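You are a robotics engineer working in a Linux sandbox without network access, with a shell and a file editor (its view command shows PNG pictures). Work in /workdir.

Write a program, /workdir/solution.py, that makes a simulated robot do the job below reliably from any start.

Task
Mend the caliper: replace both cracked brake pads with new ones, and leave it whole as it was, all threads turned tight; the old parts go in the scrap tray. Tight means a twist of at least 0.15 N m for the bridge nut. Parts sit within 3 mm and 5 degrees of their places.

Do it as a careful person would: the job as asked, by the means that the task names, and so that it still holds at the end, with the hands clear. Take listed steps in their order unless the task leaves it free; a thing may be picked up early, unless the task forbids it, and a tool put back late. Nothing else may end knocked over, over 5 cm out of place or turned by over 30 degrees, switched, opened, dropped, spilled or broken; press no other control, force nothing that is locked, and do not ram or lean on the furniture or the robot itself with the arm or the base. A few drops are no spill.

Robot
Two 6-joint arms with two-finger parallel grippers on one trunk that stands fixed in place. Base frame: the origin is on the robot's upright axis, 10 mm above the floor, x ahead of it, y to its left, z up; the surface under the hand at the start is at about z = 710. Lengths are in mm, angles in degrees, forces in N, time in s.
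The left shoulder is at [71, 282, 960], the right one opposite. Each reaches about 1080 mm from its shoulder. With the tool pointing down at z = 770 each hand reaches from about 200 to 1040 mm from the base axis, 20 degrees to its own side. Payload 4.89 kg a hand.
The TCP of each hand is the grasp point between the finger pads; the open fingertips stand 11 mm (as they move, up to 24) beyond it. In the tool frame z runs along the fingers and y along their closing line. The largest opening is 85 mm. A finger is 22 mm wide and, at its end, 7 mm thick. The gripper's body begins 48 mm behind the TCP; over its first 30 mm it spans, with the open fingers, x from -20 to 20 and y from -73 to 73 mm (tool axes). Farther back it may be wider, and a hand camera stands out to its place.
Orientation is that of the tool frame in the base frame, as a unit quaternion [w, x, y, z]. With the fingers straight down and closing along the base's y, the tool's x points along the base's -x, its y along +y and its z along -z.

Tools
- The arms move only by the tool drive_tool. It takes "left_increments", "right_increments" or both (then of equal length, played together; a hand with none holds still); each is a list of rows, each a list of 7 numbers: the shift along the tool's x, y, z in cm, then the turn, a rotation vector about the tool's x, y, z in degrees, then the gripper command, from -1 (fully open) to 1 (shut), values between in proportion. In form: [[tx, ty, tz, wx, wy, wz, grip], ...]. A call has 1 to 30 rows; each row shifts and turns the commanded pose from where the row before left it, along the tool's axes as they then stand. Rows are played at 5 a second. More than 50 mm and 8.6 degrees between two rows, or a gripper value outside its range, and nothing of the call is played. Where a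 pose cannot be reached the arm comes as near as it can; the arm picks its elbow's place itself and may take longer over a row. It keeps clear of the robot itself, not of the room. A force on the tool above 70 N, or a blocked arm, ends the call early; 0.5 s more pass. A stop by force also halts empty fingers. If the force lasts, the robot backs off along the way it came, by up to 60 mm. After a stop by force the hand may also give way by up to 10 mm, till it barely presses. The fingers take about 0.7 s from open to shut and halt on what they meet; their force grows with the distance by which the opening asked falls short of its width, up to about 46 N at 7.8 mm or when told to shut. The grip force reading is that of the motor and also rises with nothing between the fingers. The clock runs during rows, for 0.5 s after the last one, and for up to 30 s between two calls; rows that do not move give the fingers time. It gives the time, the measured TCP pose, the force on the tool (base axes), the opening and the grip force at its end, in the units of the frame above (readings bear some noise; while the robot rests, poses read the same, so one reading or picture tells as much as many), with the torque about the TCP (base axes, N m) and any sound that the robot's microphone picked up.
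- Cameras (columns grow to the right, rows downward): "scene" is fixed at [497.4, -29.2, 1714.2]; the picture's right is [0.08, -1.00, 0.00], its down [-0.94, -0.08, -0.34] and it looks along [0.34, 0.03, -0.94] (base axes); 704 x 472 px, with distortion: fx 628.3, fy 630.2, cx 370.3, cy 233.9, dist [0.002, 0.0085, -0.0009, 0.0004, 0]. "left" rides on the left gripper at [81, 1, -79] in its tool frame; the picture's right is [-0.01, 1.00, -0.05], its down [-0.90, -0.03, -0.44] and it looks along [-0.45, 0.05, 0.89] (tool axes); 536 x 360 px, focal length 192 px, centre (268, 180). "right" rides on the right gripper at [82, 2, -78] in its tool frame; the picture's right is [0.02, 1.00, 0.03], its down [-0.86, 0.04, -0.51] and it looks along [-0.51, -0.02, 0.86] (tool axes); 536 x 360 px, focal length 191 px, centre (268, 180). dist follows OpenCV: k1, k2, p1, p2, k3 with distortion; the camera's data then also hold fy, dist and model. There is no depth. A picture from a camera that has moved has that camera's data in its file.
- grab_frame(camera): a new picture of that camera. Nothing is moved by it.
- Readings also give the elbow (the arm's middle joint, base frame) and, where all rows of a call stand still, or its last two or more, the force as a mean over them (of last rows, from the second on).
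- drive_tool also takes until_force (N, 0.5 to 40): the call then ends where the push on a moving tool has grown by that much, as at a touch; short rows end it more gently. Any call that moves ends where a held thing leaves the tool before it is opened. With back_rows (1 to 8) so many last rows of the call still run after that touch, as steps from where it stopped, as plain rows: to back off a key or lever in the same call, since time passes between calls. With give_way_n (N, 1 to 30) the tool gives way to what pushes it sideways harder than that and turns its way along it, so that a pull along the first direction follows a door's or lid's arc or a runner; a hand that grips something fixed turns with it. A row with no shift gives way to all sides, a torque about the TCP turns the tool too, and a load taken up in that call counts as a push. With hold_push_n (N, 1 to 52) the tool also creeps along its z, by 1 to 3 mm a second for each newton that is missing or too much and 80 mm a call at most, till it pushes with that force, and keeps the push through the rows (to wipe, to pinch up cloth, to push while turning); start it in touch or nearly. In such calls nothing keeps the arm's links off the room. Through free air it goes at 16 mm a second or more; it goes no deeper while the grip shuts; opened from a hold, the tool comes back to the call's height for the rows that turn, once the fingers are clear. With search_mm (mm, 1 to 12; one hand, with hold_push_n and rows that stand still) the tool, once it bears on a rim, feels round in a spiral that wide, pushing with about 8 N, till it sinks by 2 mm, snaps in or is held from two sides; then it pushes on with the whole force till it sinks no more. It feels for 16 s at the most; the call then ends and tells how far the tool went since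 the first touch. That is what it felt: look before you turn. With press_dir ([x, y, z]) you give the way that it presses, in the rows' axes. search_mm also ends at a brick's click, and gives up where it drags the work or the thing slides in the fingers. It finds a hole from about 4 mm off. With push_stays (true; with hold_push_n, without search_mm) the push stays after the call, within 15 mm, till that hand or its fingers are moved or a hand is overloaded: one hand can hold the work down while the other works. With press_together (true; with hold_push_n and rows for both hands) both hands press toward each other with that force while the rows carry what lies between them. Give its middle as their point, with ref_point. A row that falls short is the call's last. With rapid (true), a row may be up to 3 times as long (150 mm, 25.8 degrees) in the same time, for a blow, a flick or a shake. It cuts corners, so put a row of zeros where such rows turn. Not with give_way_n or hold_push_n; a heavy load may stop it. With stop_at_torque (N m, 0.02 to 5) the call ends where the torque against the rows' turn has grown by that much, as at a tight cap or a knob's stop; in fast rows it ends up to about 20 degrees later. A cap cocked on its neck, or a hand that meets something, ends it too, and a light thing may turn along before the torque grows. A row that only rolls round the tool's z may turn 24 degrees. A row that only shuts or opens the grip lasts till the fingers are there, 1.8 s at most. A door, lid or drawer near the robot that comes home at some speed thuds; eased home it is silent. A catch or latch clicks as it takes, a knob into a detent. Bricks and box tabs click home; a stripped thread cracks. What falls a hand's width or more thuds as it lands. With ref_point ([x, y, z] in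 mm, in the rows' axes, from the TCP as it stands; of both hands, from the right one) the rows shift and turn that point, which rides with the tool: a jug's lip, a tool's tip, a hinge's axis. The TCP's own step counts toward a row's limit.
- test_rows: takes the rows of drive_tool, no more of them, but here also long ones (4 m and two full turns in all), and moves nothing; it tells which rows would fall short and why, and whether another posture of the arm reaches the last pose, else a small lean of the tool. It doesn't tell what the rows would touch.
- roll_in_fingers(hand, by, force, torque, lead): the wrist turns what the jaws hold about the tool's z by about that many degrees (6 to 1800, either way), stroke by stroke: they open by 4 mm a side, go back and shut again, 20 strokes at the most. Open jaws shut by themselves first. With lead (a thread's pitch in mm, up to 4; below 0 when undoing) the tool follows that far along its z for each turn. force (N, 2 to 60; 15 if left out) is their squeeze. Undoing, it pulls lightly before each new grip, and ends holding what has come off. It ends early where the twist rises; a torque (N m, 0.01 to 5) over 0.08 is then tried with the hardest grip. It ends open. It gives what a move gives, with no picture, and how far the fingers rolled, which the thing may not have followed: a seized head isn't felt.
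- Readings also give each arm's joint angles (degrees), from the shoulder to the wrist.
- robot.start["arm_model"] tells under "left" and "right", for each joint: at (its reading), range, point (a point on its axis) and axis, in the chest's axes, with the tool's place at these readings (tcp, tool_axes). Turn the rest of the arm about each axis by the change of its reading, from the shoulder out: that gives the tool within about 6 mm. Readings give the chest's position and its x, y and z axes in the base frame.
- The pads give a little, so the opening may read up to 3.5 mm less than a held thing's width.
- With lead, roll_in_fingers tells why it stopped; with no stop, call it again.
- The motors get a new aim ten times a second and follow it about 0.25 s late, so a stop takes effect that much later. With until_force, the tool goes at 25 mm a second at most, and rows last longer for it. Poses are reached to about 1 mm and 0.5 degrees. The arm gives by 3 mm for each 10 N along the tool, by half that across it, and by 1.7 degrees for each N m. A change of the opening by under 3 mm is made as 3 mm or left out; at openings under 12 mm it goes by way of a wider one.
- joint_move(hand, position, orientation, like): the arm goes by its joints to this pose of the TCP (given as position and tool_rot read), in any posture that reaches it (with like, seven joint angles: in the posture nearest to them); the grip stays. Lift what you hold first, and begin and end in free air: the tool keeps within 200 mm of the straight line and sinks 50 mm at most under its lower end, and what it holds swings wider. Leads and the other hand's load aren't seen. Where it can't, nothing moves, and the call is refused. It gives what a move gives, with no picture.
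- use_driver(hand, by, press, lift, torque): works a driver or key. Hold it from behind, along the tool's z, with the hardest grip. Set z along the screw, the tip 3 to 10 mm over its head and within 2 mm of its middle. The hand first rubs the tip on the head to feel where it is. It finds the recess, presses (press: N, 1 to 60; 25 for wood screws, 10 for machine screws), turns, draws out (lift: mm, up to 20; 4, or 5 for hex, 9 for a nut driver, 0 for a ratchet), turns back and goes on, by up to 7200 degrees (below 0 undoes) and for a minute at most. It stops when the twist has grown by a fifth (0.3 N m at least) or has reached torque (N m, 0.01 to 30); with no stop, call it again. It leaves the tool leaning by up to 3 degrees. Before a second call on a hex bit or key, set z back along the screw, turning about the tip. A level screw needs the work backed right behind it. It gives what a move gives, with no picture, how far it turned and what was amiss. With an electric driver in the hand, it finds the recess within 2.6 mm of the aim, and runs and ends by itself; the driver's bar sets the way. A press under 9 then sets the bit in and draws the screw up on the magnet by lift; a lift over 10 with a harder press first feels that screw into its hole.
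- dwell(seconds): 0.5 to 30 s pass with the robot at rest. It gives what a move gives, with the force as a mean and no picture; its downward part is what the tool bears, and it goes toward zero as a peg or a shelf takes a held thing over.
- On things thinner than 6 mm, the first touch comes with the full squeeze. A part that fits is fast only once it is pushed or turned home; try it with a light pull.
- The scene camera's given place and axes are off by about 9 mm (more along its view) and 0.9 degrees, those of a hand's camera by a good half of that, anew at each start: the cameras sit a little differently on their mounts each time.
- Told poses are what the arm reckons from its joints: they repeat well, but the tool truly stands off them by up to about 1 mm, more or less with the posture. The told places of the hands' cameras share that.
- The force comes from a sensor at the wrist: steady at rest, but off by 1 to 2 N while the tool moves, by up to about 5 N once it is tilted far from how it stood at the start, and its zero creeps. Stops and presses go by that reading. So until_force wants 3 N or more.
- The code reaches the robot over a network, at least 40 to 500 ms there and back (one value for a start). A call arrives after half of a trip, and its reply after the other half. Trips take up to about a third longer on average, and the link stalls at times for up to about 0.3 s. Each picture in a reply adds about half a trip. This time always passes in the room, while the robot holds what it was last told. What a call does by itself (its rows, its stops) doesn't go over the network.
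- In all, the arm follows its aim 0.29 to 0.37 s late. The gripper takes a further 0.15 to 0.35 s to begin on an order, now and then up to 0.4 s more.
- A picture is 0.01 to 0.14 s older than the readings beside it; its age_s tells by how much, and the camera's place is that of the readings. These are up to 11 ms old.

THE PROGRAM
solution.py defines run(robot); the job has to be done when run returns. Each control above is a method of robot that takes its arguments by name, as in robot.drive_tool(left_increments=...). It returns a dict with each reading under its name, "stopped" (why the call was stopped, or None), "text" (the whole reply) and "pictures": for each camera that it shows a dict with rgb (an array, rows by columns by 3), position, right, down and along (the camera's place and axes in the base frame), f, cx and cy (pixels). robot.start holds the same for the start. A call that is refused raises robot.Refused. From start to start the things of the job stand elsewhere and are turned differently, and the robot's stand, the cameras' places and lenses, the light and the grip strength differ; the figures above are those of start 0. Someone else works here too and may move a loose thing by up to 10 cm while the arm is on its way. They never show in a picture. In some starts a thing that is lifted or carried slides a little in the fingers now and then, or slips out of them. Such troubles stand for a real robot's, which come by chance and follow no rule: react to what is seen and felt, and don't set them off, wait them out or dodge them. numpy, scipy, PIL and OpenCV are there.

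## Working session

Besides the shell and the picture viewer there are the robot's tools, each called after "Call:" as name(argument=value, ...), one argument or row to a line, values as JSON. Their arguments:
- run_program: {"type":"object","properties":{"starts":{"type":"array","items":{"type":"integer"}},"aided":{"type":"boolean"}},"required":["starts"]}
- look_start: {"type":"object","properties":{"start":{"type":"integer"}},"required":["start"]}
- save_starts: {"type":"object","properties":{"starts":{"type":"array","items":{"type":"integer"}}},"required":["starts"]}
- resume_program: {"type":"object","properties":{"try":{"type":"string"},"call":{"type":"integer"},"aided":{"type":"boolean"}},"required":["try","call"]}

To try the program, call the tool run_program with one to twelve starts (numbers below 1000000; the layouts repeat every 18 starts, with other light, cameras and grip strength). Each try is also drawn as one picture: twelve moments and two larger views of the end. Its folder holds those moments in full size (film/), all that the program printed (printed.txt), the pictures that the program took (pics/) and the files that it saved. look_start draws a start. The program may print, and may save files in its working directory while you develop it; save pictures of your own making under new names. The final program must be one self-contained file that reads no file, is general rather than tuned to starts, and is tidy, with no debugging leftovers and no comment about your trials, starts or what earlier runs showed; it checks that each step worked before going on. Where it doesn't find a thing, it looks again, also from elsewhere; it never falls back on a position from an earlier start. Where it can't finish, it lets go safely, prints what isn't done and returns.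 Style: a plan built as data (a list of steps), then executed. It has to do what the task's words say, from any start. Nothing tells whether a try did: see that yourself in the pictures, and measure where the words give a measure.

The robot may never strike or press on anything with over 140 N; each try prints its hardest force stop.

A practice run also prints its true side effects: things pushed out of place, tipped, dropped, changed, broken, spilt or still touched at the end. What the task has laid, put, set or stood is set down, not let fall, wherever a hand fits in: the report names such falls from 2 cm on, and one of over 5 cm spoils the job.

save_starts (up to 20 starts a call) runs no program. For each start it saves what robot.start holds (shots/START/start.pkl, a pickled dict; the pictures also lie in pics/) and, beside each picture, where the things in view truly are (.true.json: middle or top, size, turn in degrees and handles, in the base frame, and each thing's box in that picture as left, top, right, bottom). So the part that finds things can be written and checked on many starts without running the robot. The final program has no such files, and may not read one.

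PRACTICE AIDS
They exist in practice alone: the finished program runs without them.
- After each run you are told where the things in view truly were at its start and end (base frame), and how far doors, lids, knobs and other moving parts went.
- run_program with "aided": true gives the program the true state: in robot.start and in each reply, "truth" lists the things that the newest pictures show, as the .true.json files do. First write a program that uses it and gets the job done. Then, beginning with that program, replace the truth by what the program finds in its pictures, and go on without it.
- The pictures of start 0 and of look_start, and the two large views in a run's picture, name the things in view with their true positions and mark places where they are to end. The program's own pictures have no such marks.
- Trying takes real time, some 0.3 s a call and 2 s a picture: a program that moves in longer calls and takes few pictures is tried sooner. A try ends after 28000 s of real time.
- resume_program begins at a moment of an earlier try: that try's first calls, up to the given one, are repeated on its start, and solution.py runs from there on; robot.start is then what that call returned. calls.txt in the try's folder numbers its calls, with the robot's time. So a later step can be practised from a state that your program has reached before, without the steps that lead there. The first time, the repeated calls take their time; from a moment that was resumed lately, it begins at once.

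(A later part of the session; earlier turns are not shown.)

View /workdir/dev/a.png

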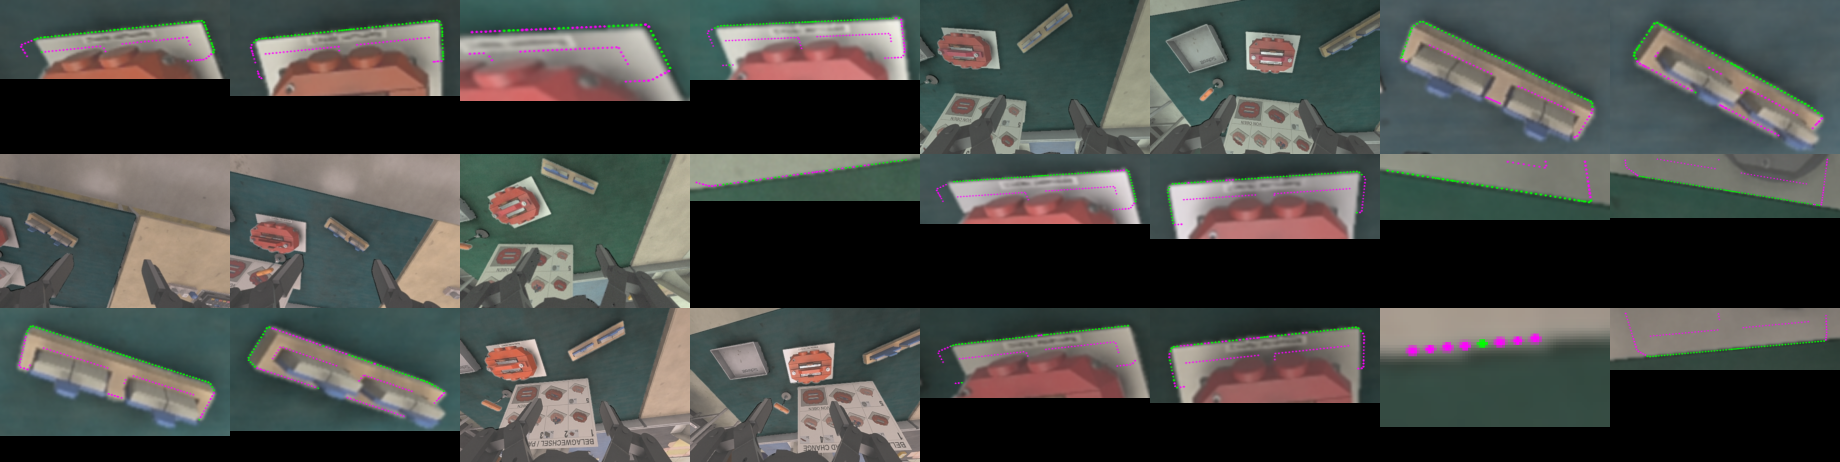

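```bash
cd /workdir && ls -la . src dev && cat src/10_geom.py src/20_shapes.py
```

```text
.:
total 96
drwxr-xr-x  8 agent agent  4096 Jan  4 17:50 .
drwxr-xr-x 22 root  root   4096 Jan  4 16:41 ..
drwxr-xr-x  2 agent agent  4096 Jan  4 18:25 dev
drwxr-xr-x  2 agent agent  4096 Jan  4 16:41 pics
drwxr-xr-x 29 agent agent  4096 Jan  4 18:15 runs
drwxr-xr-x 20 agent agent  4096 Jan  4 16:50 shots
-rw-r--r--  1 agent agent 65029 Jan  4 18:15 solution.py
drwxr-xr-x  2 agent agent  4096 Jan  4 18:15 src
drwxr-xr-x  3 agent agent  4096 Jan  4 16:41 start0

dev:
total 11732
drwxr-xr-x 2 agent agent    4096 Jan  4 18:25 .
drwxr-xr-x 8 agent agent    4096 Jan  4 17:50 ..
-rw-r--r-- 1 agent agent  759840 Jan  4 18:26 a.png
-rw-r--r-- 1 agent agent 2369116 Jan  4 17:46 b.png
-rw-r--r-- 1 agent agent    3386 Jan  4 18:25 base.py
-rw-r--r-- 1 agent agent     695 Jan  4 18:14 build.py
-rw-r--r-- 1 agent agent    9374 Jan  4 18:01 cal.pkl
-rw-r--r-- 1 agent agent    2403 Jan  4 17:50 cal1.py
-rw-r--r-- 1 agent agent    9408 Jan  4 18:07 cal2.pkl
-rw-r--r-- 1 agent agent    3302 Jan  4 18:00 cal2.py
-rw-r--r-- 1 agent agent    2293 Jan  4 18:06 cal3.py
-rw-r--r-- 1 agent agent    5054 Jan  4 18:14 debug.py
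-rw-r--r-- 1 agent agent     934 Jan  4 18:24 ed.py
-rw-r--r-- 1 agent agent    1551 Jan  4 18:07 fing.py
-rw-r--r-- 1 agent agent    4073 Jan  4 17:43 lib0.py
-rw-r--r-- 1 agent agent     785 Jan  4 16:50 m.py
-rw-r--r-- 1 agent agent 2946472 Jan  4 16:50 m0.png
-rw-r--r-- 1 agent agent 2854257 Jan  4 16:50 m1.png
-rw-r--r-- 1 agent agent 2958005 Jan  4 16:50 m2.png
-rw-r--r-- 1 agent agent     927 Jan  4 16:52 mont.py
-rw-r--r-- 1 agent agent    1030 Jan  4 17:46 o.py
-rw-r--r-- 1 agent agent    4790 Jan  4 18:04 parts.py
-rw-r--r-- 1 agent agent    1253 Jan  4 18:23 rp.py
-rw-r--r-- 1 agent agent     494 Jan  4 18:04 s0.pkl
-rw-r--r-- 1 agent agent     784 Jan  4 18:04 s0.py
-rw-r--r-- 1 agent agent    1559 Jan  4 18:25 t.py

src:
total 84
drwxr-xr-x 2 agent agent  4096 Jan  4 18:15 .
drwxr-xr-x 8 agent agent  4096 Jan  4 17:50 ..
-rw-r--r-- 1 agent agent  5812 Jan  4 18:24 10_geom.py
-rw-r--r-- 1 agent agent  4258 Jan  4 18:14 20_shapes.py
-rw-r--r-- 1 agent agent 11626 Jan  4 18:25 30_vision.py
-rw-r--r-- 1 agent agent  5989 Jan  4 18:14 40_hand.py
-rw-r--r-- 1 agent agent  9188 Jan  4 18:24 50_bench.py
-rw-r--r-- 1 agent agent 21971 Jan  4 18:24 60_job.py
-rw-r--r-- 1 agent agent  1941 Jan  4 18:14 70_plan.py
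import copy
import functools
import itertools
from dataclasses import dataclass

import cv2
import numpy as np
from scipy import ndimage
from scipy.spatial import ConvexHull
from scipy.spatial.transform import Rotation

# --------------------------------------------------------------------------------------
# Geometry. Poses are 4x4 matrices, lengths are in mm and angles in degrees.
# --------------------------------------------------------------------------------------

UP = np.array([0.0, 0.0, 1.0])
SIGNS = (-1, 1)


def frame(shift=(0, 0, 0), turn=(0, 0, 0)):
    pose = np.eye(4)
    pose[:3, :3] = cv2.Rodrigues(np.radians(np.asarray(turn, float)))[0]
    pose[:3, 3] = shift
    return pose


def upright(x, y, z, yaw):
    return frame((x, y, z), (0, 0, yaw))


def raised(pose, height):
    return frame(height * UP) @ pose


def inverse(pose):
    return np.linalg.inv(pose)


def apply(pose, points):
    return np.asarray(points, float) @ pose[:3, :3].T + pose[:3, 3]


def twist(pose):
    """Shift and rotation vector of a pose: the reverse of frame()."""
    return np.r_[pose[:3, 3], Rotation.from_matrix(pose[:3, :3]).as_rotvec(degrees=True)]


def between(a, b):
    """Twist that leads from pose a to pose b, in the axes of a."""
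    return twist(inverse(a) @ b)


def nudged(pose, step):
    return pose @ frame(step[:3], step[3:6])


def length(vector):
    return np.linalg.norm(vector, axis=-1)


def symmetries(period):
    return [upright(0, 0, 0, yaw) for yaw in range(0, 360, period)]


def yaw_of(pose):
    return np.degrees(np.arctan2(pose[1, 0], pose[0, 0]))


def tilt_of(pose):
    return np.degrees(np.arccos(np.clip(pose[2, 2], -1, 1)))


def wrapped(angle, period=360):
    return (angle + period / 2) % period - period / 2


def box(xs, ys, zs):
    return list(itertools.product(xs, ys, zs))


def slab(half_profile, *ys):
    """Corners of an x-z profile, mirrored in x, at each of the given y."""
    return [(s * x, y, z) for x, z in half_profile for s in SIGNS for y in ys]


def ring(x, y, z, radius, sides=12):
    angles = np.arange(sides) * 2 * np.pi / sides
    return [(x + radius * np.cos(a), y + radius * np.sin(a), z) for a in angles]


def post(x, y, radius, low, high, sides=12):
    return ring(x, y, low, radius, sides) + ring(x, y, high, radius, sides)


def loop(corners):
    return list(zip(corners, corners[1:] + corners[:1]))


def rectangle(x, y, z):
    return [(x, y, z), (-x, y, z), (-x, -y, z), (x, -y, z)]


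class Shape:
    """A union of convex solids, each given as (material, corners).

    Pictures are matched against the outline of the `solids`, where two materials meet, and
    against the `lines`. The `screens` only hide what lies behind them.
    """

    def __init__(self, solids=(), lines=(), screens=()):
        self.materials, self.corners, planes, edges = [], [], [], list(lines)
        for number, (material, corners) in enumerate([*solids, *screens]):
            hull = ConvexHull(corners)
            self.materials.append(material)
            self.corners.append(hull.points[hull.vertices])
            planes.append(np.unique(hull.equations.round(6), axis=0))
            if number < len(solids):
                for face, side in np.ndindex(hull.neighbors.shape):
                    other = hull.neighbors[face, side]
                    if face < other and hull.equations[face, :3] @ hull.equations[other, :3] < 0.9999:
                        edges.append(hull.points[np.delete(hull.simplices[face], side)])
        self.planes = np.vstack(planes)
        self.first_plane = np.cumsum([0] + [len(p) for p in planes[:-1]])
        self.edges = np.array(edges, float).reshape(-1, 2, 3)
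        self.line_count = len(lines)
        self.points = np.vstack(self.corners)
        self.middle = (self.points.min(0) + self.points.max(0)) / 2
        self.wire = np.vstack([self.points] + [np.linspace(a, b, int(length(b - a) / 5))
                                               for a, b in self.edges])

    def cast(self, origin, rays):
        """Where each ray enters each solid, in ray lengths; inf where it misses."""
        slope = rays @ self.planes[:, :3].T + 1e-12
        cross = -(self.planes[:, :3] @ origin + self.planes[:, 3]) / slope
        enter = np.maximum.reduceat(np.where(slope < 0, cross, 0), self.first_plane, axis=1)
        leave = np.minimum.reduceat(np.where(slope > 0, cross, np.inf), self.first_plane, axis=1)
        return np.where(enter < leave, enter, np.inf)

    def distance(self, points):
        """A lower bound of each point's distance from the shape; negative inside."""
        heights = points @ self.planes[:, :3].T + self.planes[:, 3]
        return np.maximum.reduceat(heights, self.first_plane, axis=1).min(1)


class Body:
    """A shape at a pose, scaled by `size` (one factor, or one for each axis)."""

    def __init__(self, shape, pose, size=1.0):
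        self.shape, self.pose, self.size = shape, pose, np.ones(3) * size

    def at(self, pose):
        return Body(self.shape, pose, self.size)

    def world(self, points):
        return apply(self.pose, np.asarray(points, float) * self.size)

    def local(self, points):
        return apply(inverse(self.pose), points) / self.size

    def spun(self, yaw):
        return self.at(frame(self.middle, (0, 0, yaw)) @ frame(-self.middle) @ self.pose)

    def distance(self, points):
        return self.shape.distance(self.local(points)) * self.size[0]

    def resting_on(self, height):
        return self.at(raised(self.pose, height - self.points[:, 2].min()))

    @property
    def points(self):
        return self.world(self.shape.points)

    @property
    def wire(self):
        return self.world(self.shape.wire)

    @property
    def middle(self):
        return self.world(self.shape.middle)


# --------------------------------------------------------------------------------------
# Shapes at their nominal size: x runs along a thing and z up from its foot.
# --------------------------------------------------------------------------------------

STUD_X, STUD_TOP = 68.0, 98.0
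TRAY_FLOOR, RACK_FLOOR = 4.0, 6.5


def caliper_shape(housing_only=False):
    solids = []
    screens = [("plate", box((-115, 115), (-84.7, 84.7), (0, 6.8))),
               ("housing", box((-48, 48), (-30, 30), (7, 69)))]
    for s in SIGNS:
        solids.append(("housing", slab([(88.3, 72.3), (96.3, 37), (88, 7)], s * 30)
                       + slab([(58, 63.8), (71.3, 45.5), (58, 20)], s * 57.9)))
        end = [(48, 69.5), (88.3, 69.5), (96.3, 37), (88, 7), (48, 7)]
        solids.append(("housing", [(s * x, y, z) for x, z in end for y in (-30.1, 30.1)]))
        piston = post(s * 24.1, 42.3, 19.5, 50, 69.7, 20)
        solids += [("housing", [(x, side * y, z) for x, z, y in piston]) for side in SIGNS]
        screens += [("stud", post(s * STUD_X, 0, 3.9, 69, STUD_TOP, 8)),
                    ("fitting", post(62, s * 46, 7, 66, 86, 6)),
                    ("fitting", post(s * 78, -45, 16, 0, 30, 6))]
    lines = loop(rectangle(115, 84.7, 6.8)) + [box([s * 48], (-27, 27), [69.5]) for s in SIGNS]
    return Shape(solids, [] if housing_only else lines, screens)


def stud_holes(z, radius):
    return [edge for s in SIGNS for edge in loop(ring(s * STUD_X, 0, z, radius))]


def open_box(material, x, y, height, floor, inner_y, ribs):
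    walls = [box((-x, x), (s * inner_y, s * y), (0, height)) for s in SIGNS]
    walls += [box(span, (-y, y), (0, height)) for span in ribs]
    return [(material, corners) for corners in walls + [box((-x, x), (-y, y), (0, floor))]]


CALIPER = caliper_shape()
HOUSING = caliper_shape(housing_only=True)
NUT = Shape([("nut", post(0, 0, 7.6, 0, 11, 6))], loop(ring(0, 0, 11, 7.6, 6)) + loop(ring(0, 0, 11, 4.25)))
BRIDGE = Shape([("bridge", box((-82, 82), (-10.8, 10.8), (0, 12.4))),
                ("bridge", slab([(50, 12.4), (34, 28.4)], -7.1, 7.1))],
               stud_holes(12.4, 4.85) + loop(rectangle(34, 7.1, 28.4)))
SPRING = Shape([("spring", box((-80, 80), (-10.8, 10.8), (0.3, 1.5))),
                ("spring", box((-42, 42), (-20.8, 20.8), (0, 1)))]
               + [("spring", box((-42, 42), (s * 19.8, s * 20.8), (0, 12.5))) for s in SIGNS],
               stud_holes(1.5, 5.1))
PAD = Shape([("backplate", slab([(42, 0), (45, 3), (45, 49), (42, 52)], -2.6, 2.6)),
             ("backplate", slab([(12.3, 52), (12.3, 71), (8.8, 74.5)], -2.6, 2.6)),
             ("lining", box((-40.2, 40.2), (-14.2, -2.6), (2, 50.3)))])
RACK = Shape(open_box("wood", 115, 22, 24.3, RACK_FLOOR, 10, [(-115, -103), (-9, 9), (103, 115)]))
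TRAY = Shape(open_box("tray", 97, 74, 35, TRAY_FLOOR, 71.5, [(-97, -94.5), (94.5, 97)]),
             loop(rectangle(97, 74, 35)))
OPEN_FINGERS = Shape([("gripper", box((-9.1, 9.1), (s * 42.1, s * 50.1), [9.9])
                       + box((-14, 14), (s * 43.2, s * 47.4), [-26])) for s in SIGNS], (),
                     [("gripper", box((-9, 9), (s * 45, s * 60), (-40, -6))) for s in SIGNS]
                     + [("gripper", box((-20, 20), (-70, 70), (-40, -24)))])


def tip_reach(opening):
    """How far the fingertips stand beyond the TCP; they swing on a parallel linkage."""
    return np.sqrt(57 ** 2 - (opening / 2 - 6) ** 2) - 32.8


@functools.lru_cache(maxsize=None)
def gripper_shape(opening, with_camera=False):
    """The gripper in tool axes."""
    gap, tip = opening / 2, tip_reach(opening)
    pieces = [box((-38, 38), (-40, 40), (-90, -62)) + box((-22, 22), (-30, 30), [-47])]
    for s in SIGNS:
        pieces.append(box((-11.5, 11.5), (s * (gap - 0.3), s * (gap + 8)), [tip])
                      + box((-12, 12), (s * (gap - 0.3), s * (gap + 15)), [tip - 40]))
        pieces.append(box((-15, 15), (s * gap, s * (gap + 27)), [tip - 36])
                      + box((-21, 21), (s * 5, s * (48 + opening / 3)), [-75]))
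    if with_camera:
        pieces += [box((30, 110), (-24, 24), (-120, -62)), box((-20, 20), (-68, 68), (-90, -52)),
                   post(0, 0, 60, -290, -140)]
    return Shape([("gripper", corners) for corners in pieces])
```

```bash
cd /workdir && cat src/30_vision.py src/40_hand.py
```

```text
# --------------------------------------------------------------------------------------
# Matching shapes against pictures
# --------------------------------------------------------------------------------------


def camera_pose(picture):
    pose = frame(picture["position"])
    axes = np.column_stack([picture["right"], picture["down"], picture["along"]])
    pose[:3, :3] = Rotation.from_matrix(axes).as_matrix()
    return pose


def chroma(rgb):
    logs = np.log(np.maximum(rgb, 0) + 8)
    return logs - logs.mean(-1, keepdims=True)


def filled_hull(pixels, shape):
    mask = np.zeros(shape, np.uint8)
    cv2.fillConvexPoly(mask, cv2.convexHull(np.clip(pixels, -1e4, 1e4).round().astype(np.int32)), 1)
    return mask > 0


def level_grid(centre, half_spans, cell):
    """Points of a level grid around `centre`; the first index runs along x."""
    axes = [np.arange(-half, half + 1, cell) for half in half_spans]
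    x, y = np.meshgrid(*axes, indexing="ij")
    return np.dstack([x, y, 0 * x]) + np.asarray(centre, float)


class View:
    """A hand camera's picture with its pose and the gripper that stands in its way."""

    def __init__(self, picture, pose, screens, palette):
        self.focal = picture["f"]
        self.centre = np.array([picture["cx"], picture["cy"]], float) - 0.5
        self.rgb = cv2.GaussianBlur(np.asarray(picture["rgb"], np.float32), (0, 0), 0.6)
        self.drawing = self.rgb  # the image in which edges are sought
        self.pose, self.screens, self.palette = pose, screens, palette

    def is_red(self, rgb):
        return rgb[..., 0] > np.maximum(1.7 * rgb[..., 1], 1.5 * rgb[..., 2]) + 6

    def is_blue(self, rgb):
        return (rgb[..., 2] > np.maximum(1.5 * rgb[..., 0], 1.2 * rgb[..., 1])) & self.is_thing(rgb)

    def is_thing(self, rgb):
        """Whether a colour differs from that of the bench top."""
        grey, top = self.palette
        return length(chroma(rgb) - top - 0.15 * (top - grey)) > 0.55 * length(top - grey)

    def is_plain(self, rgb):
        return self.is_thing(rgb) & ~self.is_blue(rgb)

    def project(self, points, pose=None):
        seen = apply(inverse(self.pose if pose is None else pose), points)
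        return seen[..., :2] / np.maximum(seen[..., 2:], 1e-3) * self.focal + self.centre

    def rays(self, pixels):
        flat = (pixels - self.centre) / self.focal
        return np.concatenate([flat, np.ones_like(flat[..., :1])], -1) @ self.pose[:3, :3].T

    def contains(self, pixels, margin=3):
        return ((pixels > margin) & (pixels < np.array(self.rgb.shape[1::-1]) - 1 - margin)).all(-1)

    def colours(self, pixels, image=None):
        """Colours at a two-dimensional array of pixel positions."""
        return cv2.remap(self.rgb if image is None else image, np.clip(pixels, -1e4, 1e4).astype(np.float32),
                         None, cv2.INTER_CUBIC, borderMode=cv2.BORDER_REPLICATE)

    def hits(self, pixels, bodies):
        """Depth and material of what the model shows at each pixel."""
        eye, rays = self.pose[:3, 3], self.rays(pixels)
        depths, names = [np.full((len(pixels), 1), 1e6)], ["background"]
        for body in [*bodies, *self.screens]:
            depths.append(body.shape.cast(body.local(eye), rays @ body.pose[:3, :3] / body.size))
            names += body.shape.materials
        depths = np.hstack(depths)
        return depths.min(1), np.array(names)[depths.argmin(1)]

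    def colours_of(self, material, body, others=()):
        """Colours in the body's part of the picture where the model shows that material."""
        corners = np.clip(self.project(body.points), 0, self.rgb.shape[1::-1])
        pixels = np.array(list(itertools.product(*np.linspace(corners.min(0), corners.max(0), 24).T)))
        shown = self.contains(pixels) & (self.hits(pixels, [body, *others])[1] == material)
        return self.colours(pixels[None])[0][shown]

    def silhouette(self, mask):
        """This view with no edges but those of the mask."""
        view = copy.copy(self)
        view.drawing = cv2.GaussianBlur(np.dstack([mask * np.float32(60)] * 3), (0, 0), 0.8)
        return view

    def red_patch(self, body):
        """This view with nothing in it but the red patch at the body's place."""
        red = ndimage.binary_fill_holes(ndimage.binary_closing(self.is_red(self.rgb), iterations=2))
        patches = ndimage.label(red)[0]
        covered = patches[filled_hull(self.project(body.points), red.shape)]
        return self.silhouette(patches == np.bincount(covered, minlength=2)[1:].argmax() + 1)

    def outline(self, body, others=(), spacing=2.0):
        """Points on the body's visible edges (in its own axes) and their normals in the picture."""
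        edges = body.shape.edges
        ends = self.project(body.world(edges))
        along = ends[:, 1] - ends[:, 0]
        counts = np.clip(np.round(length(along) / spacing + 0.2), 0, 60).astype(int)
        edge = np.repeat(np.arange(len(edges)), counts)
        share = (np.arange(len(edge)) - (np.cumsum(counts) - counts)[edge] + 0.5) / counts[edge]
        points = edges[edge, 0] + share[:, None] * (edges[edge, 1] - edges[edge, 0])
        normals = along[edge, ::-1] * (1, -1) / length(along[edge])[:, None]
        pixels = self.project(body.world(points))
        depth = apply(inverse(self.pose), body.world(points))[:, 2]
        (near, first), (far, second) = [self.hits(pixels + s * 0.03 * normals, [body, *others])
                                        for s in SIGNS]
        keep = self.contains(pixels) & (np.maximum(near, far) > depth - 0.4)
        keep &= (first != second) | (edge < body.shape.line_count)
        return points[keep], normals[keep]

    def contrast(self, pixels, normals, reach):
        """Colour change across each edge point, at half-pixel offsets along its normal."""
        offsets = np.arange(-np.ceil(2 * reach) - 2, np.ceil(2 * reach) + 3) / 2
        across = pixels[:, None] + offsets[:, None] * normals[:, None]
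        along = (normals[:, ::-1] * (-1, 1))[:, None]
        profile = np.mean([self.colours(across + k * along, self.drawing) for k in (-1, 0, 1)], 0)
        return offsets[1:-1], length(profile[:, 2:] - profile[:, :-2])

    def edges_near(self, pixels, normals, reach):
        """Offset and strength of the picture's edge next to each point."""
        offsets, change = self.contrast(pixels, normals, reach)
        before, at, after = change[:, :-2], change[:, 1:-1], change[:, 2:]
        peaks = np.where((at >= before) & (at > after), at, 0)
        best = np.arange(len(at)), (peaks * np.exp(-(offsets[1:-1] / reach) ** 2)).argmax(1)
        bend = np.maximum(2 * at[best] - before[best] - after[best], 1e-6)
        fraction = np.clip((after[best] - before[best]) / bend / 4, -0.25, 0.25)
        return offsets[1:-1][best[1]] + fraction, peaks[best]


class Fit:
    """Moves a body until its edges lie on those of the views.

    `freedom` gives the expected error of the body's shift and turn (in its own axes, or those
    of `pivot`) and of its size (as a whole, then along x and y). With `mount`, the views' common
    camera error is found too. `score` is the share of the outline that the pictures bear out.
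    """

    READING_NOISE = (0.15,) * 3 + (0.03,) * 3
    EDGE_NOISE = 1.0
    FAINT_EDGE = 7.0
    NEAR = (4, 3, 2, 1.5, 1.5)
    FAR = (12, 9, 7, 5) + NEAR

    def __init__(self, body, views, freedom, others=(), reaches=NEAR, mount=(0,) * 6, pivot=None):
        self.start, self.views = body, views
        self.pivot = body.pose if pivot is None else pivot
        self.arm = inverse(self.pivot) @ body.pose
        noise = self.READING_NOISE if len(views) > 1 else (0,) * 6
        self.spread = np.r_[freedom, np.zeros(9 - len(freedom)), mount, np.tile(noise, len(views))]
        self.state = np.zeros(len(self.spread))
        for reach in reaches:
            self.step(others, reach)
        self.body = self.body_at(self.state)
        self.mount = frame(self.state[9:12], self.state[12:15])

    def body_at(self, state):
        size = self.start.size * (1 + state[6] + np.r_[state[7:9], 0])
        return Body(self.start.shape, nudged(self.pivot, state) @ self.arm, size)

    def pixels(self, state, number, points):
        view = self.views[number]
        eye = nudged(view.pose, state[9:15] + state[15 + 6 * number:21 + 6 * number])
        return view.project(self.body_at(state).world(points), eye)

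    def step(self, others, reach):
        free = np.flatnonzero(self.spread)
        system = np.diag(1 / np.maximum(self.spread, 1e-9) ** 2)
        pull = -system @ self.state
        matches = []
        for number, view in enumerate(self.views):
            points, normals = view.outline(self.body_at(self.state), others)
            if not len(points):
                continue
            pixels = self.pixels(self.state, number, points)
            offset, strength = view.edges_near(pixels, normals, reach)
            weight = np.clip(strength / self.FAINT_EDGE - 0.5, 0, 2) / 2
            weight /= (1 + (offset / (0.5 * reach)) ** 2) ** 2 * self.EDGE_NOISE ** 2
            used = [k for k in free if k < 15 or (k - 15) // 6 == number]
            moves = [self.pixels(self.state + 1e-4 * np.eye(len(pull))[k], number, points) for k in used]
            slopes = ((np.array(moves) - pixels) * normals).sum(-1) / 1e-4
            system[np.ix_(used, used)] += slopes * weight @ slopes.T
            pull[used] += slopes * weight @ offset
            matches += list((abs(offset) < 0.6 * reach) & (strength > self.FAINT_EDGE))
        self.state[free] += np.linalg.solve(system[np.ix_(free, free)], pull[free])
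        self.score = np.sum(matches) / (len(matches) + 1)


def coverage(views, colour, points):
    """For each point, how many of the views that see it show that colour there, and how many don't."""
    yes, no = np.zeros((2, *points.shape[:2]))
    for view in views:
        pixels = view.project(points)
        hidden = np.zeros(view.rgb.shape[:2], bool)
        for screen in view.screens:
            for corners in screen.shape.corners:
                hidden |= filled_hull(view.project(screen.world(corners)), hidden.shape)
        seen = view.contains(pixels)
        seen[seen] = ~hidden[tuple(pixels[seen].round().astype(int).T[::-1])]
        shown = colour(view, view.colours(pixels))
        yes, no = yes + (seen & shown), no + (seen & ~shown)
    return yes, no


def footprint_matches(body, grid, filled, count):
    """The body, shifted and turned to where its footprint best matches a patch of the level grid."""
    cell = grid[1, 0, 0] - grid[0, 0, 0]
    outline = body.world(body.shape.edges.reshape(-1, 3)) - body.middle
    rim = int(4 + length(outline).max() / 8 / cell)
    half = int(length(outline).max() / cell) + rim + 1
    yaws, responses = range(0, 180, 6), []
    for yaw in yaws:
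        inside = filled_hull(apply(upright(0, 0, 0, yaw), outline)[:, 1::-1] / cell + half, (2 * half + 1,) * 2)
        around = ndimage.binary_dilation(inside, iterations=rim) & ~inside
        responses.append(cv2.filter2D(np.float32(filled), -1, inside / inside.sum() - 1.5 * around / around.sum()))
    best, matches = np.max(responses, 0), []
    while len(matches) < count and best.max() > 0.25:
        peak = np.unravel_index(best.argmax(), best.shape)
        yaw = yaws[np.argmax([response[peak] for response in responses])]
        matches.append(body.at(upright(*grid[peak][:2], 0, yaw) @ frame(-body.middle * (1, 1, 0)) @ body.pose))
        best[length(grid - grid[peak]) < 0.6 * half * cell] = 0
    return matches


# --------------------------------------------------------------------------------------
# One arm with its gripper and camera
# --------------------------------------------------------------------------------------

DOWN = frame(turn=(0, 180, 0))


class Trouble(Exception):
    """Something did not go as expected; the step may be tried again."""


class Hand:
    """Keeps track of the commanded pose, since the robot takes only increments."""

    BASE = np.array([60.0, 420.0, 960.0])
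    WRIST_BACK, WRIST_ASIDE, WRIST_LINK = 242.0, 134.0, 100.0
    MAX_STRETCH, MAX_ROLL = 802.0, 163.0
    FULL_OPENING = 85.0
    GIVE = 0.3  # mm for each newton along the tool

    def __init__(self, robot, name, side):
        self.robot, self.name, self.side = robot, name, side
        self.base = self.BASE * (1, side, 1)
        self.rest = frame((520, side * 560, 1030)) @ DOWN
        self.reply = robot.start
        self.pose = self.measured_pose()
        self.opening = min(self.FULL_OPENING, self.read("width"))
        self.last_picture = None
        self.mount_error = np.eye(4)
        self.camera = inverse(self.pose) @ camera_pose(self.picture())
        self.palette = None

    def read(self, quantity):
        return np.array(self.reply[f"{self.name}_{quantity}"], float)

    def measured_pose(self):
        pose = frame(self.read("position"))
        pose[:3, :3] = Rotation.from_quat(np.roll(self.read("tool_rot"), -1)).as_matrix()
        return pose

    def picture(self):
        self.last_picture = self.robot.grab_frame(camera=self.name)["pictures"][self.name]
        return self.last_picture

    def view_of(self, picture):
        eye = camera_pose(picture) @ self.mount_error
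        gripper = Body(gripper_shape(round(float(self.read("width")))), eye @ inverse(self.camera))
        return View(picture, eye, [gripper], self.palette)

    def look(self):
        """Takes a picture; its camera's pose also tells the tool's more finely than a reading."""
        view = self.view_of(self.picture())
        self.pose = view.pose @ inverse(self.camera)
        return view

    def heading(self, pose):
        """Direction of the arm's plane with the tool at this pose."""
        x, y, _ = apply(pose, -self.WRIST_BACK * UP) - self.base
        return np.degrees(np.arctan2(y, x) + self.side * np.arcsin(min(1, self.WRIST_ASIDE / np.hypot(x, y))))

    def stretch(self, pose):
        """Distance from the shoulder to the forearm's end with the tool at this pose."""
        in_plane = inverse(upright(*self.base, self.heading(pose))) @ pose
        link = np.array([-in_plane[2, 2], in_plane[0, 2]])
        return length(apply(in_plane, -self.WRIST_BACK * UP)[::2] - self.WRIST_LINK * link / length(link))

    def posture(self, pose):
        """Position, lean and yaw of a tool pose; the yaw is unwrapped as the wrist would take it."""
        axis = np.cross(-UP, pose[:3, 2])
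        lean = axis / (length(axis) + 1e-12) * (180 - tilt_of(pose))
        heading = self.heading(pose)
        return np.r_[pose[:3, 3], lean, heading + wrapped(yaw_of(frame(turn=-lean) @ pose @ DOWN) - heading)]

    def roll(self, pose):
        return self.posture(pose)[6] - self.heading(pose)

    def reaches(self, pose):
        return 330 < self.stretch(pose) < self.MAX_STRETCH and abs(self.roll(pose)) < self.MAX_ROLL

    def drive(self, steps, **options):
        """Plays steps given in mm and degrees; returns whether all of them were played."""
        for first in range(0, len(steps), 30):
            batch = np.array(steps[first:first + 30], float)
            rows = [[*(step[:3] / 10), *step[3:], 1 - 2 * self.opening / self.FULL_OPENING] for step in batch]
            self.reply = self.robot.drive_tool(**{f"{self.name}_increments": np.array(rows).tolist()}, **options)
            self.pose = functools.reduce(nudged, batch, self.pose)
            if self.reply["stopped"] or length(self.read("position") - self.pose[:3, 3]) > 12:
                self.pose = self.measured_pose()
                return False
        return True

    def move(self, *poses):
        """Goes through free air from pose to pose, easing in and out."""
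        steps, here = [], self.pose
        for pose in poses:
            start = self.posture(here)
            way = self.posture(pose) - start
            rows = max(length(way[:3]) / 40, (length(way[3:6]) + abs(way[6])) / 8)
            count = int(np.ceil(rows + min(4 / 3, 4 * rows) + 1e-6))
            speeds = np.array([min(k + 1, count - k, 3) for k in range(count)])
            for share in np.cumsum(speeds) / speeds.sum():
                posture = start + share * way
                there = frame(posture[:3], posture[3:6]) @ upright(0, 0, 0, posture[6]) @ DOWN
                steps.append(between(here, there))
                here = there
        if not self.drive(steps + [np.zeros(6)] * 2):
            raise Trouble(f"the {self.name} arm was stopped: {self.reply['stopped']}")

    def feel(self, shift, force, pace=2.0):
        """Shifts the tool until it meets that force, which it then eases; returns how far it got."""
        start, unloaded = self.pose, self.read("ft_force")
        way = np.asarray(shift) / length(shift)
        count = int(np.ceil(length(shift) / pace))
        if self.drive([np.r_[start[:3, :3].T @ shift / count, 0, 0, 0]] * count, until_force=force):
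            ahead = length(shift)
        else:
            self.drive([np.zeros(6)] * 2)
            ahead = (self.read("position") - start[:3, 3]) @ way
        load = max(0, (unloaded - self.read("ft_force")) @ way)
        if load > 1.5:
            ahead = (self.read("position") - start[:3, 3]) @ way
            self.drive([np.r_[start[:3, :3].T @ way * -self.GIVE * (load - 1), 0, 0, 0]])
        self.pose = frame(ahead * way) @ start
        return ahead

    def grip(self, opening):
        self.opening = max(0.0, opening)
        self.drive([np.zeros(6)] * 3)
        return self.read("width")
```

```bash
cd /workdir && cat src/50_bench.py src/70_plan.py
```

```text
# --------------------------------------------------------------------------------------
# What is on the bench, and where
# --------------------------------------------------------------------------------------


@dataclass(frozen=True)
class Kind:
    """How a kind of thing looks and, for a part, how it is gripped: always across its y axis."""

    shape: Shape
    symmetry: int  # the turn after which it looks the same
    material: str  # the material whose colour tells it from other things
    colour: object
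    contact: tuple = None  # the point between the fingertips
    depth: float = 0  # how far the fingers reach below that point
    width: float = 0
    play: float = 0  # how much wider the jaws open
    squeeze: float = 85  # how much narrower they are asked to shut
    leans: tuple = (0,)  # how the tool may lean about the closing line
    entry: float = 0  # the lift that frees it from its seat


KINDS = {
    "caliper": Kind(CALIPER, 180, "housing", View.is_red),
    "rack": Kind(RACK, 180, "wood", View.is_plain),
    "tray": Kind(TRAY, 180, "tray", View.is_plain),
    "nut": Kind(NUT, 60, "nut", View.is_plain, (0, 0, 7), 4.5, 13, 7.5, entry=14),
    "bridge": Kind(BRIDGE, 180, "bridge", View.is_red, (0, 0, 22), 6.5, 14, 11, leans=(0, -15, 15), entry=27),
    "spring": Kind(SPRING, 180, "spring", View.is_plain, (27, 0, 7.5), 4, 42, 11, 6, entry=28),
    "old pad": Kind(PAD, 360, "backplate", View.is_plain, (0, 0, 67), 9.5, 5.2, 13,
                    leans=(0, -10, 10, -20, 20), entry=56),
    "new pad": Kind(PAD, 360, "backplate", View.is_blue, (0, 0, 67), 9.5, 5.2, 13,
                    leans=(0, -10, 10, -20, 20), entry=56),
}

# Each part's seat in the caliper's axes: x, y, z and yaw.
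SEATS = {
    "right nut": (STUD_X, 0, 84.1, 30), "left nut": (-STUD_X, 0, 84.1, 30),
    "bridge": (0, 0, 71.6, 0), "spring": (0, 0, 70.3, 0),
    "far old pad": (0, 26.3, 17.8, 0), "near old pad": (0, -26.3, 17.8, 180),
    "far new pad": (0, 26.3, 17.8, 0), "near new pad": (0, -26.3, 17.8, 180),
}


class Thing:
    def __init__(self, name):
        self.name = name
        self.kind = next(kind for ending, kind in KINDS.items() if name.endswith(ending))
        self.body = None
        self.support = None  # the thing that it rests in, if it is not on the bench top

    @property
    def width(self):
        return self.kind.width * self.body.size[1]

    def grasps(self):
        """Tool poses in the part's own axes."""
        for turn, lean in itertools.product(symmetries(min(180, self.kind.symmetry)), self.kind.leans):
            overlap = (self.kind.depth - 11 * abs(np.sin(np.radians(lean)))) / np.cos(np.radians(lean))
            yield (turn @ frame(self.kind.contact * self.body.size) @ DOWN @ frame(turn=(0, lean, 0))
                   @ frame((overlap - tip_reach(self.width)) * UP))


class Bench:
    MIDDLE, HALF_SPANS, CELL = (740, 0, 715), (400, 760), 4
    GOOD_MATCH = 0.62
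    UNKNOWN_HEIGHT = 120  # taken for things that are no part of the job

    def __init__(self):
        self.things = {name: Thing(name) for name in ("caliper", "rack", "tray", *SEATS)}
        self.caliper, self.rack, self.tray = (self.things[name] for name in ("caliper", "rack", "tray"))
        self.height = self.grid = self.room = self.clutter = None

    def seat(self, part, lift=0):
        *place, yaw = SEATS[part.name]
        return self.caliper.body.pose @ upright(*(place + lift * UP) * self.caliper.body.size, yaw)

    def moved_along(self, thing, body):
        """The other known things' bodies, were this thing moved with what rests in it."""
        return {other: other.body.at(body.pose @ inverse(thing.body.pose) @ other.body.pose)
                if other.support is thing else other.body
                for other in self.things.values() if other is not thing and other.body}

    def around(self, thing, body):
        return [other for other in self.moved_along(thing, body).values()
                if length((other.middle - body.middle)[:2]) < 260]

    def update(self, thing, body):
        for other, moved in self.moved_along(thing, body).items():
            other.body = moved
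        thing.body = body

    def match(self, thing, guesses, views, freedom, reaches=Fit.NEAR, pivot=None):
        """Fits each guess in turn and notes the best fit, if the pictures bear it out."""
        if thing in (self.rack, self.tray):  # these stand out by their tint rather than their brightness
            views = [view.silhouette(view.is_thing(view.rgb)) for view in views]
            reaches = np.maximum(reaches, 2.5)
        best = None
        for guess in guesses:
            others = self.around(thing, guess)
            fit = Fit(guess, views, freedom, others, reaches, pivot=pivot)
            shown = np.concatenate([thing.kind.colour(view, view.colours_of(thing.kind.material, fit.body, others))
                                    for view in views])
            if shown.sum() > 0.3 * len(shown) and (best is None or fit.score > best.score):
                best = fit
                if best.score > 0.9:
                    break
        found = best is not None and best.score > self.GOOD_MATCH
        if found:
            self.update(thing, best.body)
        return found

    def track(self, thing, views):
        """Finds a thing again close to where it was."""
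        turns = (0, -20, 20) if thing.kind.symmetry == 60 else (0,)
        guesses = [thing.body.at(thing.body.pose @ upright(0, 0, 0, turn)) for turn in turns]
        tip = 1.5 if thing.support and thing.kind.shape is PAD else 0
        freedom = (3, 3, 1, tip, tip, 15 if len(turns) > 1 else 3)
        return any(self.match(thing, guesses, views, freedom, reaches=reaches) for reaches in (Fit.NEAR, Fit.FAR))

    def search(self, thing, views, freedom=(8, 8, 0.5, 0, 0, 15)):
        """Looks for a thing all over the bench top."""
        body = thing.body.at(np.eye(4)).resting_on(self.height)
        grid = level_grid((*self.MIDDLE[:2], body.middle[2]), self.HALF_SPANS, 2 if thing.name in SEATS else 4)
        yes, no = coverage(views, View.is_thing, grid)
        guesses = [guess.spun(turn) for guess in footprint_matches(body, grid, (yes > 0) & (no == 0), 6)
                   if all(length(guess.middle - other.middle) > 12 for other in self.around(thing, guess))
                   for turn in range(0, thing.kind.symmetry, 180)]
        found = self.match(thing, guesses, views, freedom, reaches=Fit.FAR)
        if found:
            thing.support = None
        return found

    def chart(self, views):
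        """Maps the bench top: how much room each spot has, and where unknown things stand."""
        self.height = self.caliper.body.pose[2, 3]
        self.grid = level_grid((*self.MIDDLE[:2], self.height), self.HALF_SPANS, self.CELL)
        patches = ndimage.label(ndimage.binary_opening(coverage(views, View.is_thing, self.grid)[1], iterations=2))[0]
        bare = patches == np.bincount(patches.ravel(), minlength=2)[1:].argmax() + 1
        for thing in (self.caliper, self.rack, self.tray):
            if thing.body:
                cells = (thing.body.points - self.grid[0, 0])[:, 1::-1] / self.CELL
                bare |= ndimage.binary_dilation(filled_hull(cells, bare.shape), iterations=2)
        bare = ndimage.binary_closing(bare, iterations=3)
        self.room = ndimage.distance_transform_edt(bare) * self.CELL
        unknown = ndimage.binary_erosion(filled_hull(np.argwhere(bare)[:, ::-1], bare.shape), iterations=8) & ~bare
        rims = self.grid[unknown & ndimage.binary_dilation(bare)][::2]
        self.clutter = np.vstack([rims + z * UP for z in range(0, self.UNKNOWN_HEIGHT + 1, 20)])

    def clearance(self, body, part):
        """Distance from a body to the nearest thing other than the part."""
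        near = self.clutter[length(self.clutter - body.middle) < 260]
        gaps = [body.distance(near).min() - 15] if len(near) else [np.inf]
        for other in self.around(part, body.resting_on(self.height - 60)):
            gaps += [body.distance(other.wire).min(), other.distance(body.points).min()]
        return min(gaps)

    def parking_places(self, part):
        """Poses on the bare bench top for a part, with their costs."""
        places = []
        spots = self.grid[::6, ::6][self.room[::6, ::6] > 40]
        away = length(spots - self.caliper.body.middle)
        for spot in spots[(away > 130) & (away < 420)]:
            for turn in range(0, min(180, part.kind.symmetry), 60 if part.kind.symmetry == 60 else 45):
                body = part.body.at(upright(*spot, yaw_of(part.body.pose) + turn))
                cells = ((body.points - self.grid[0, 0])[:, :2] / self.CELL).T
                gap = min(ndimage.map_coordinates(self.room, cells, order=1).min() - 10, self.clearance(body, part))
                if gap > 20:
                    cost = length(spot - self.caliper.body.middle) / 10 + spot[0] / 30 - min(gap, 55)
                    places.append((cost, body.pose))
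        places.sort(key=lambda place: place[0])
        return [(cost, pose @ turn) for cost, pose in places for turn in symmetries(min(180, part.kind.symmetry))]


# --------------------------------------------------------------------------------------
# The plan
# --------------------------------------------------------------------------------------

ATTEMPTS = 4
PLAN = [
    ("find the caliper, the new pads and the tray", Job.survey, None),
    ("take off the left nut", Job.set_aside, "left nut"),
    ("take off the right nut", Job.set_aside, "right nut"),
    ("take off the bridge", Job.set_aside, "bridge"),
    ("take off the spring", Job.set_aside, "spring"),
    ("scrap the near cracked pad", Job.scrap, "near old pad"),
    ("scrap the far cracked pad", Job.scrap, "far old pad"),
    ("fit the far new pad", Job.fit, "far new pad"),
    ("fit the near new pad", Job.fit, "near new pad"),
    ("fit the spring", Job.fit, "spring"),
    ("fit the bridge", Job.fit, "bridge"),
    ("put on the left nut", Job.fit, "left nut"),
    ("tighten the left nut", Job.tighten, "left nut"),
    ("put on the right nut", Job.fit, "right nut"),
    ("tighten the right nut", Job.tighten, "right nut"),
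    ("take the hands clear", Job.withdraw, None),
]


def attempt(action, *arguments):
    """Runs an action; returns whether it went through."""
    try:
        action(*arguments)
    except Trouble as trouble:
        print(f"  {trouble}")
        return False
    return True


def execute(job, step):
    title, skill, name = step
    print(title)
    for _ in range(ATTEMPTS):
        if attempt(skill, job, *([job.bench.things[name]] if name else [])):
            return True
        attempt(job.back_off)
    return False


def run(robot):
    job = Job(robot)
    for number, step in enumerate(PLAN):
        if not execute(job, step):
            if job.holding():
                attempt(job.set_aside, job.held)
            attempt(job.withdraw)
            print("Not done: " + "; ".join(title for title, _, _ in PLAN[number:-1]))
            return
    print("The caliper is mended.")
```

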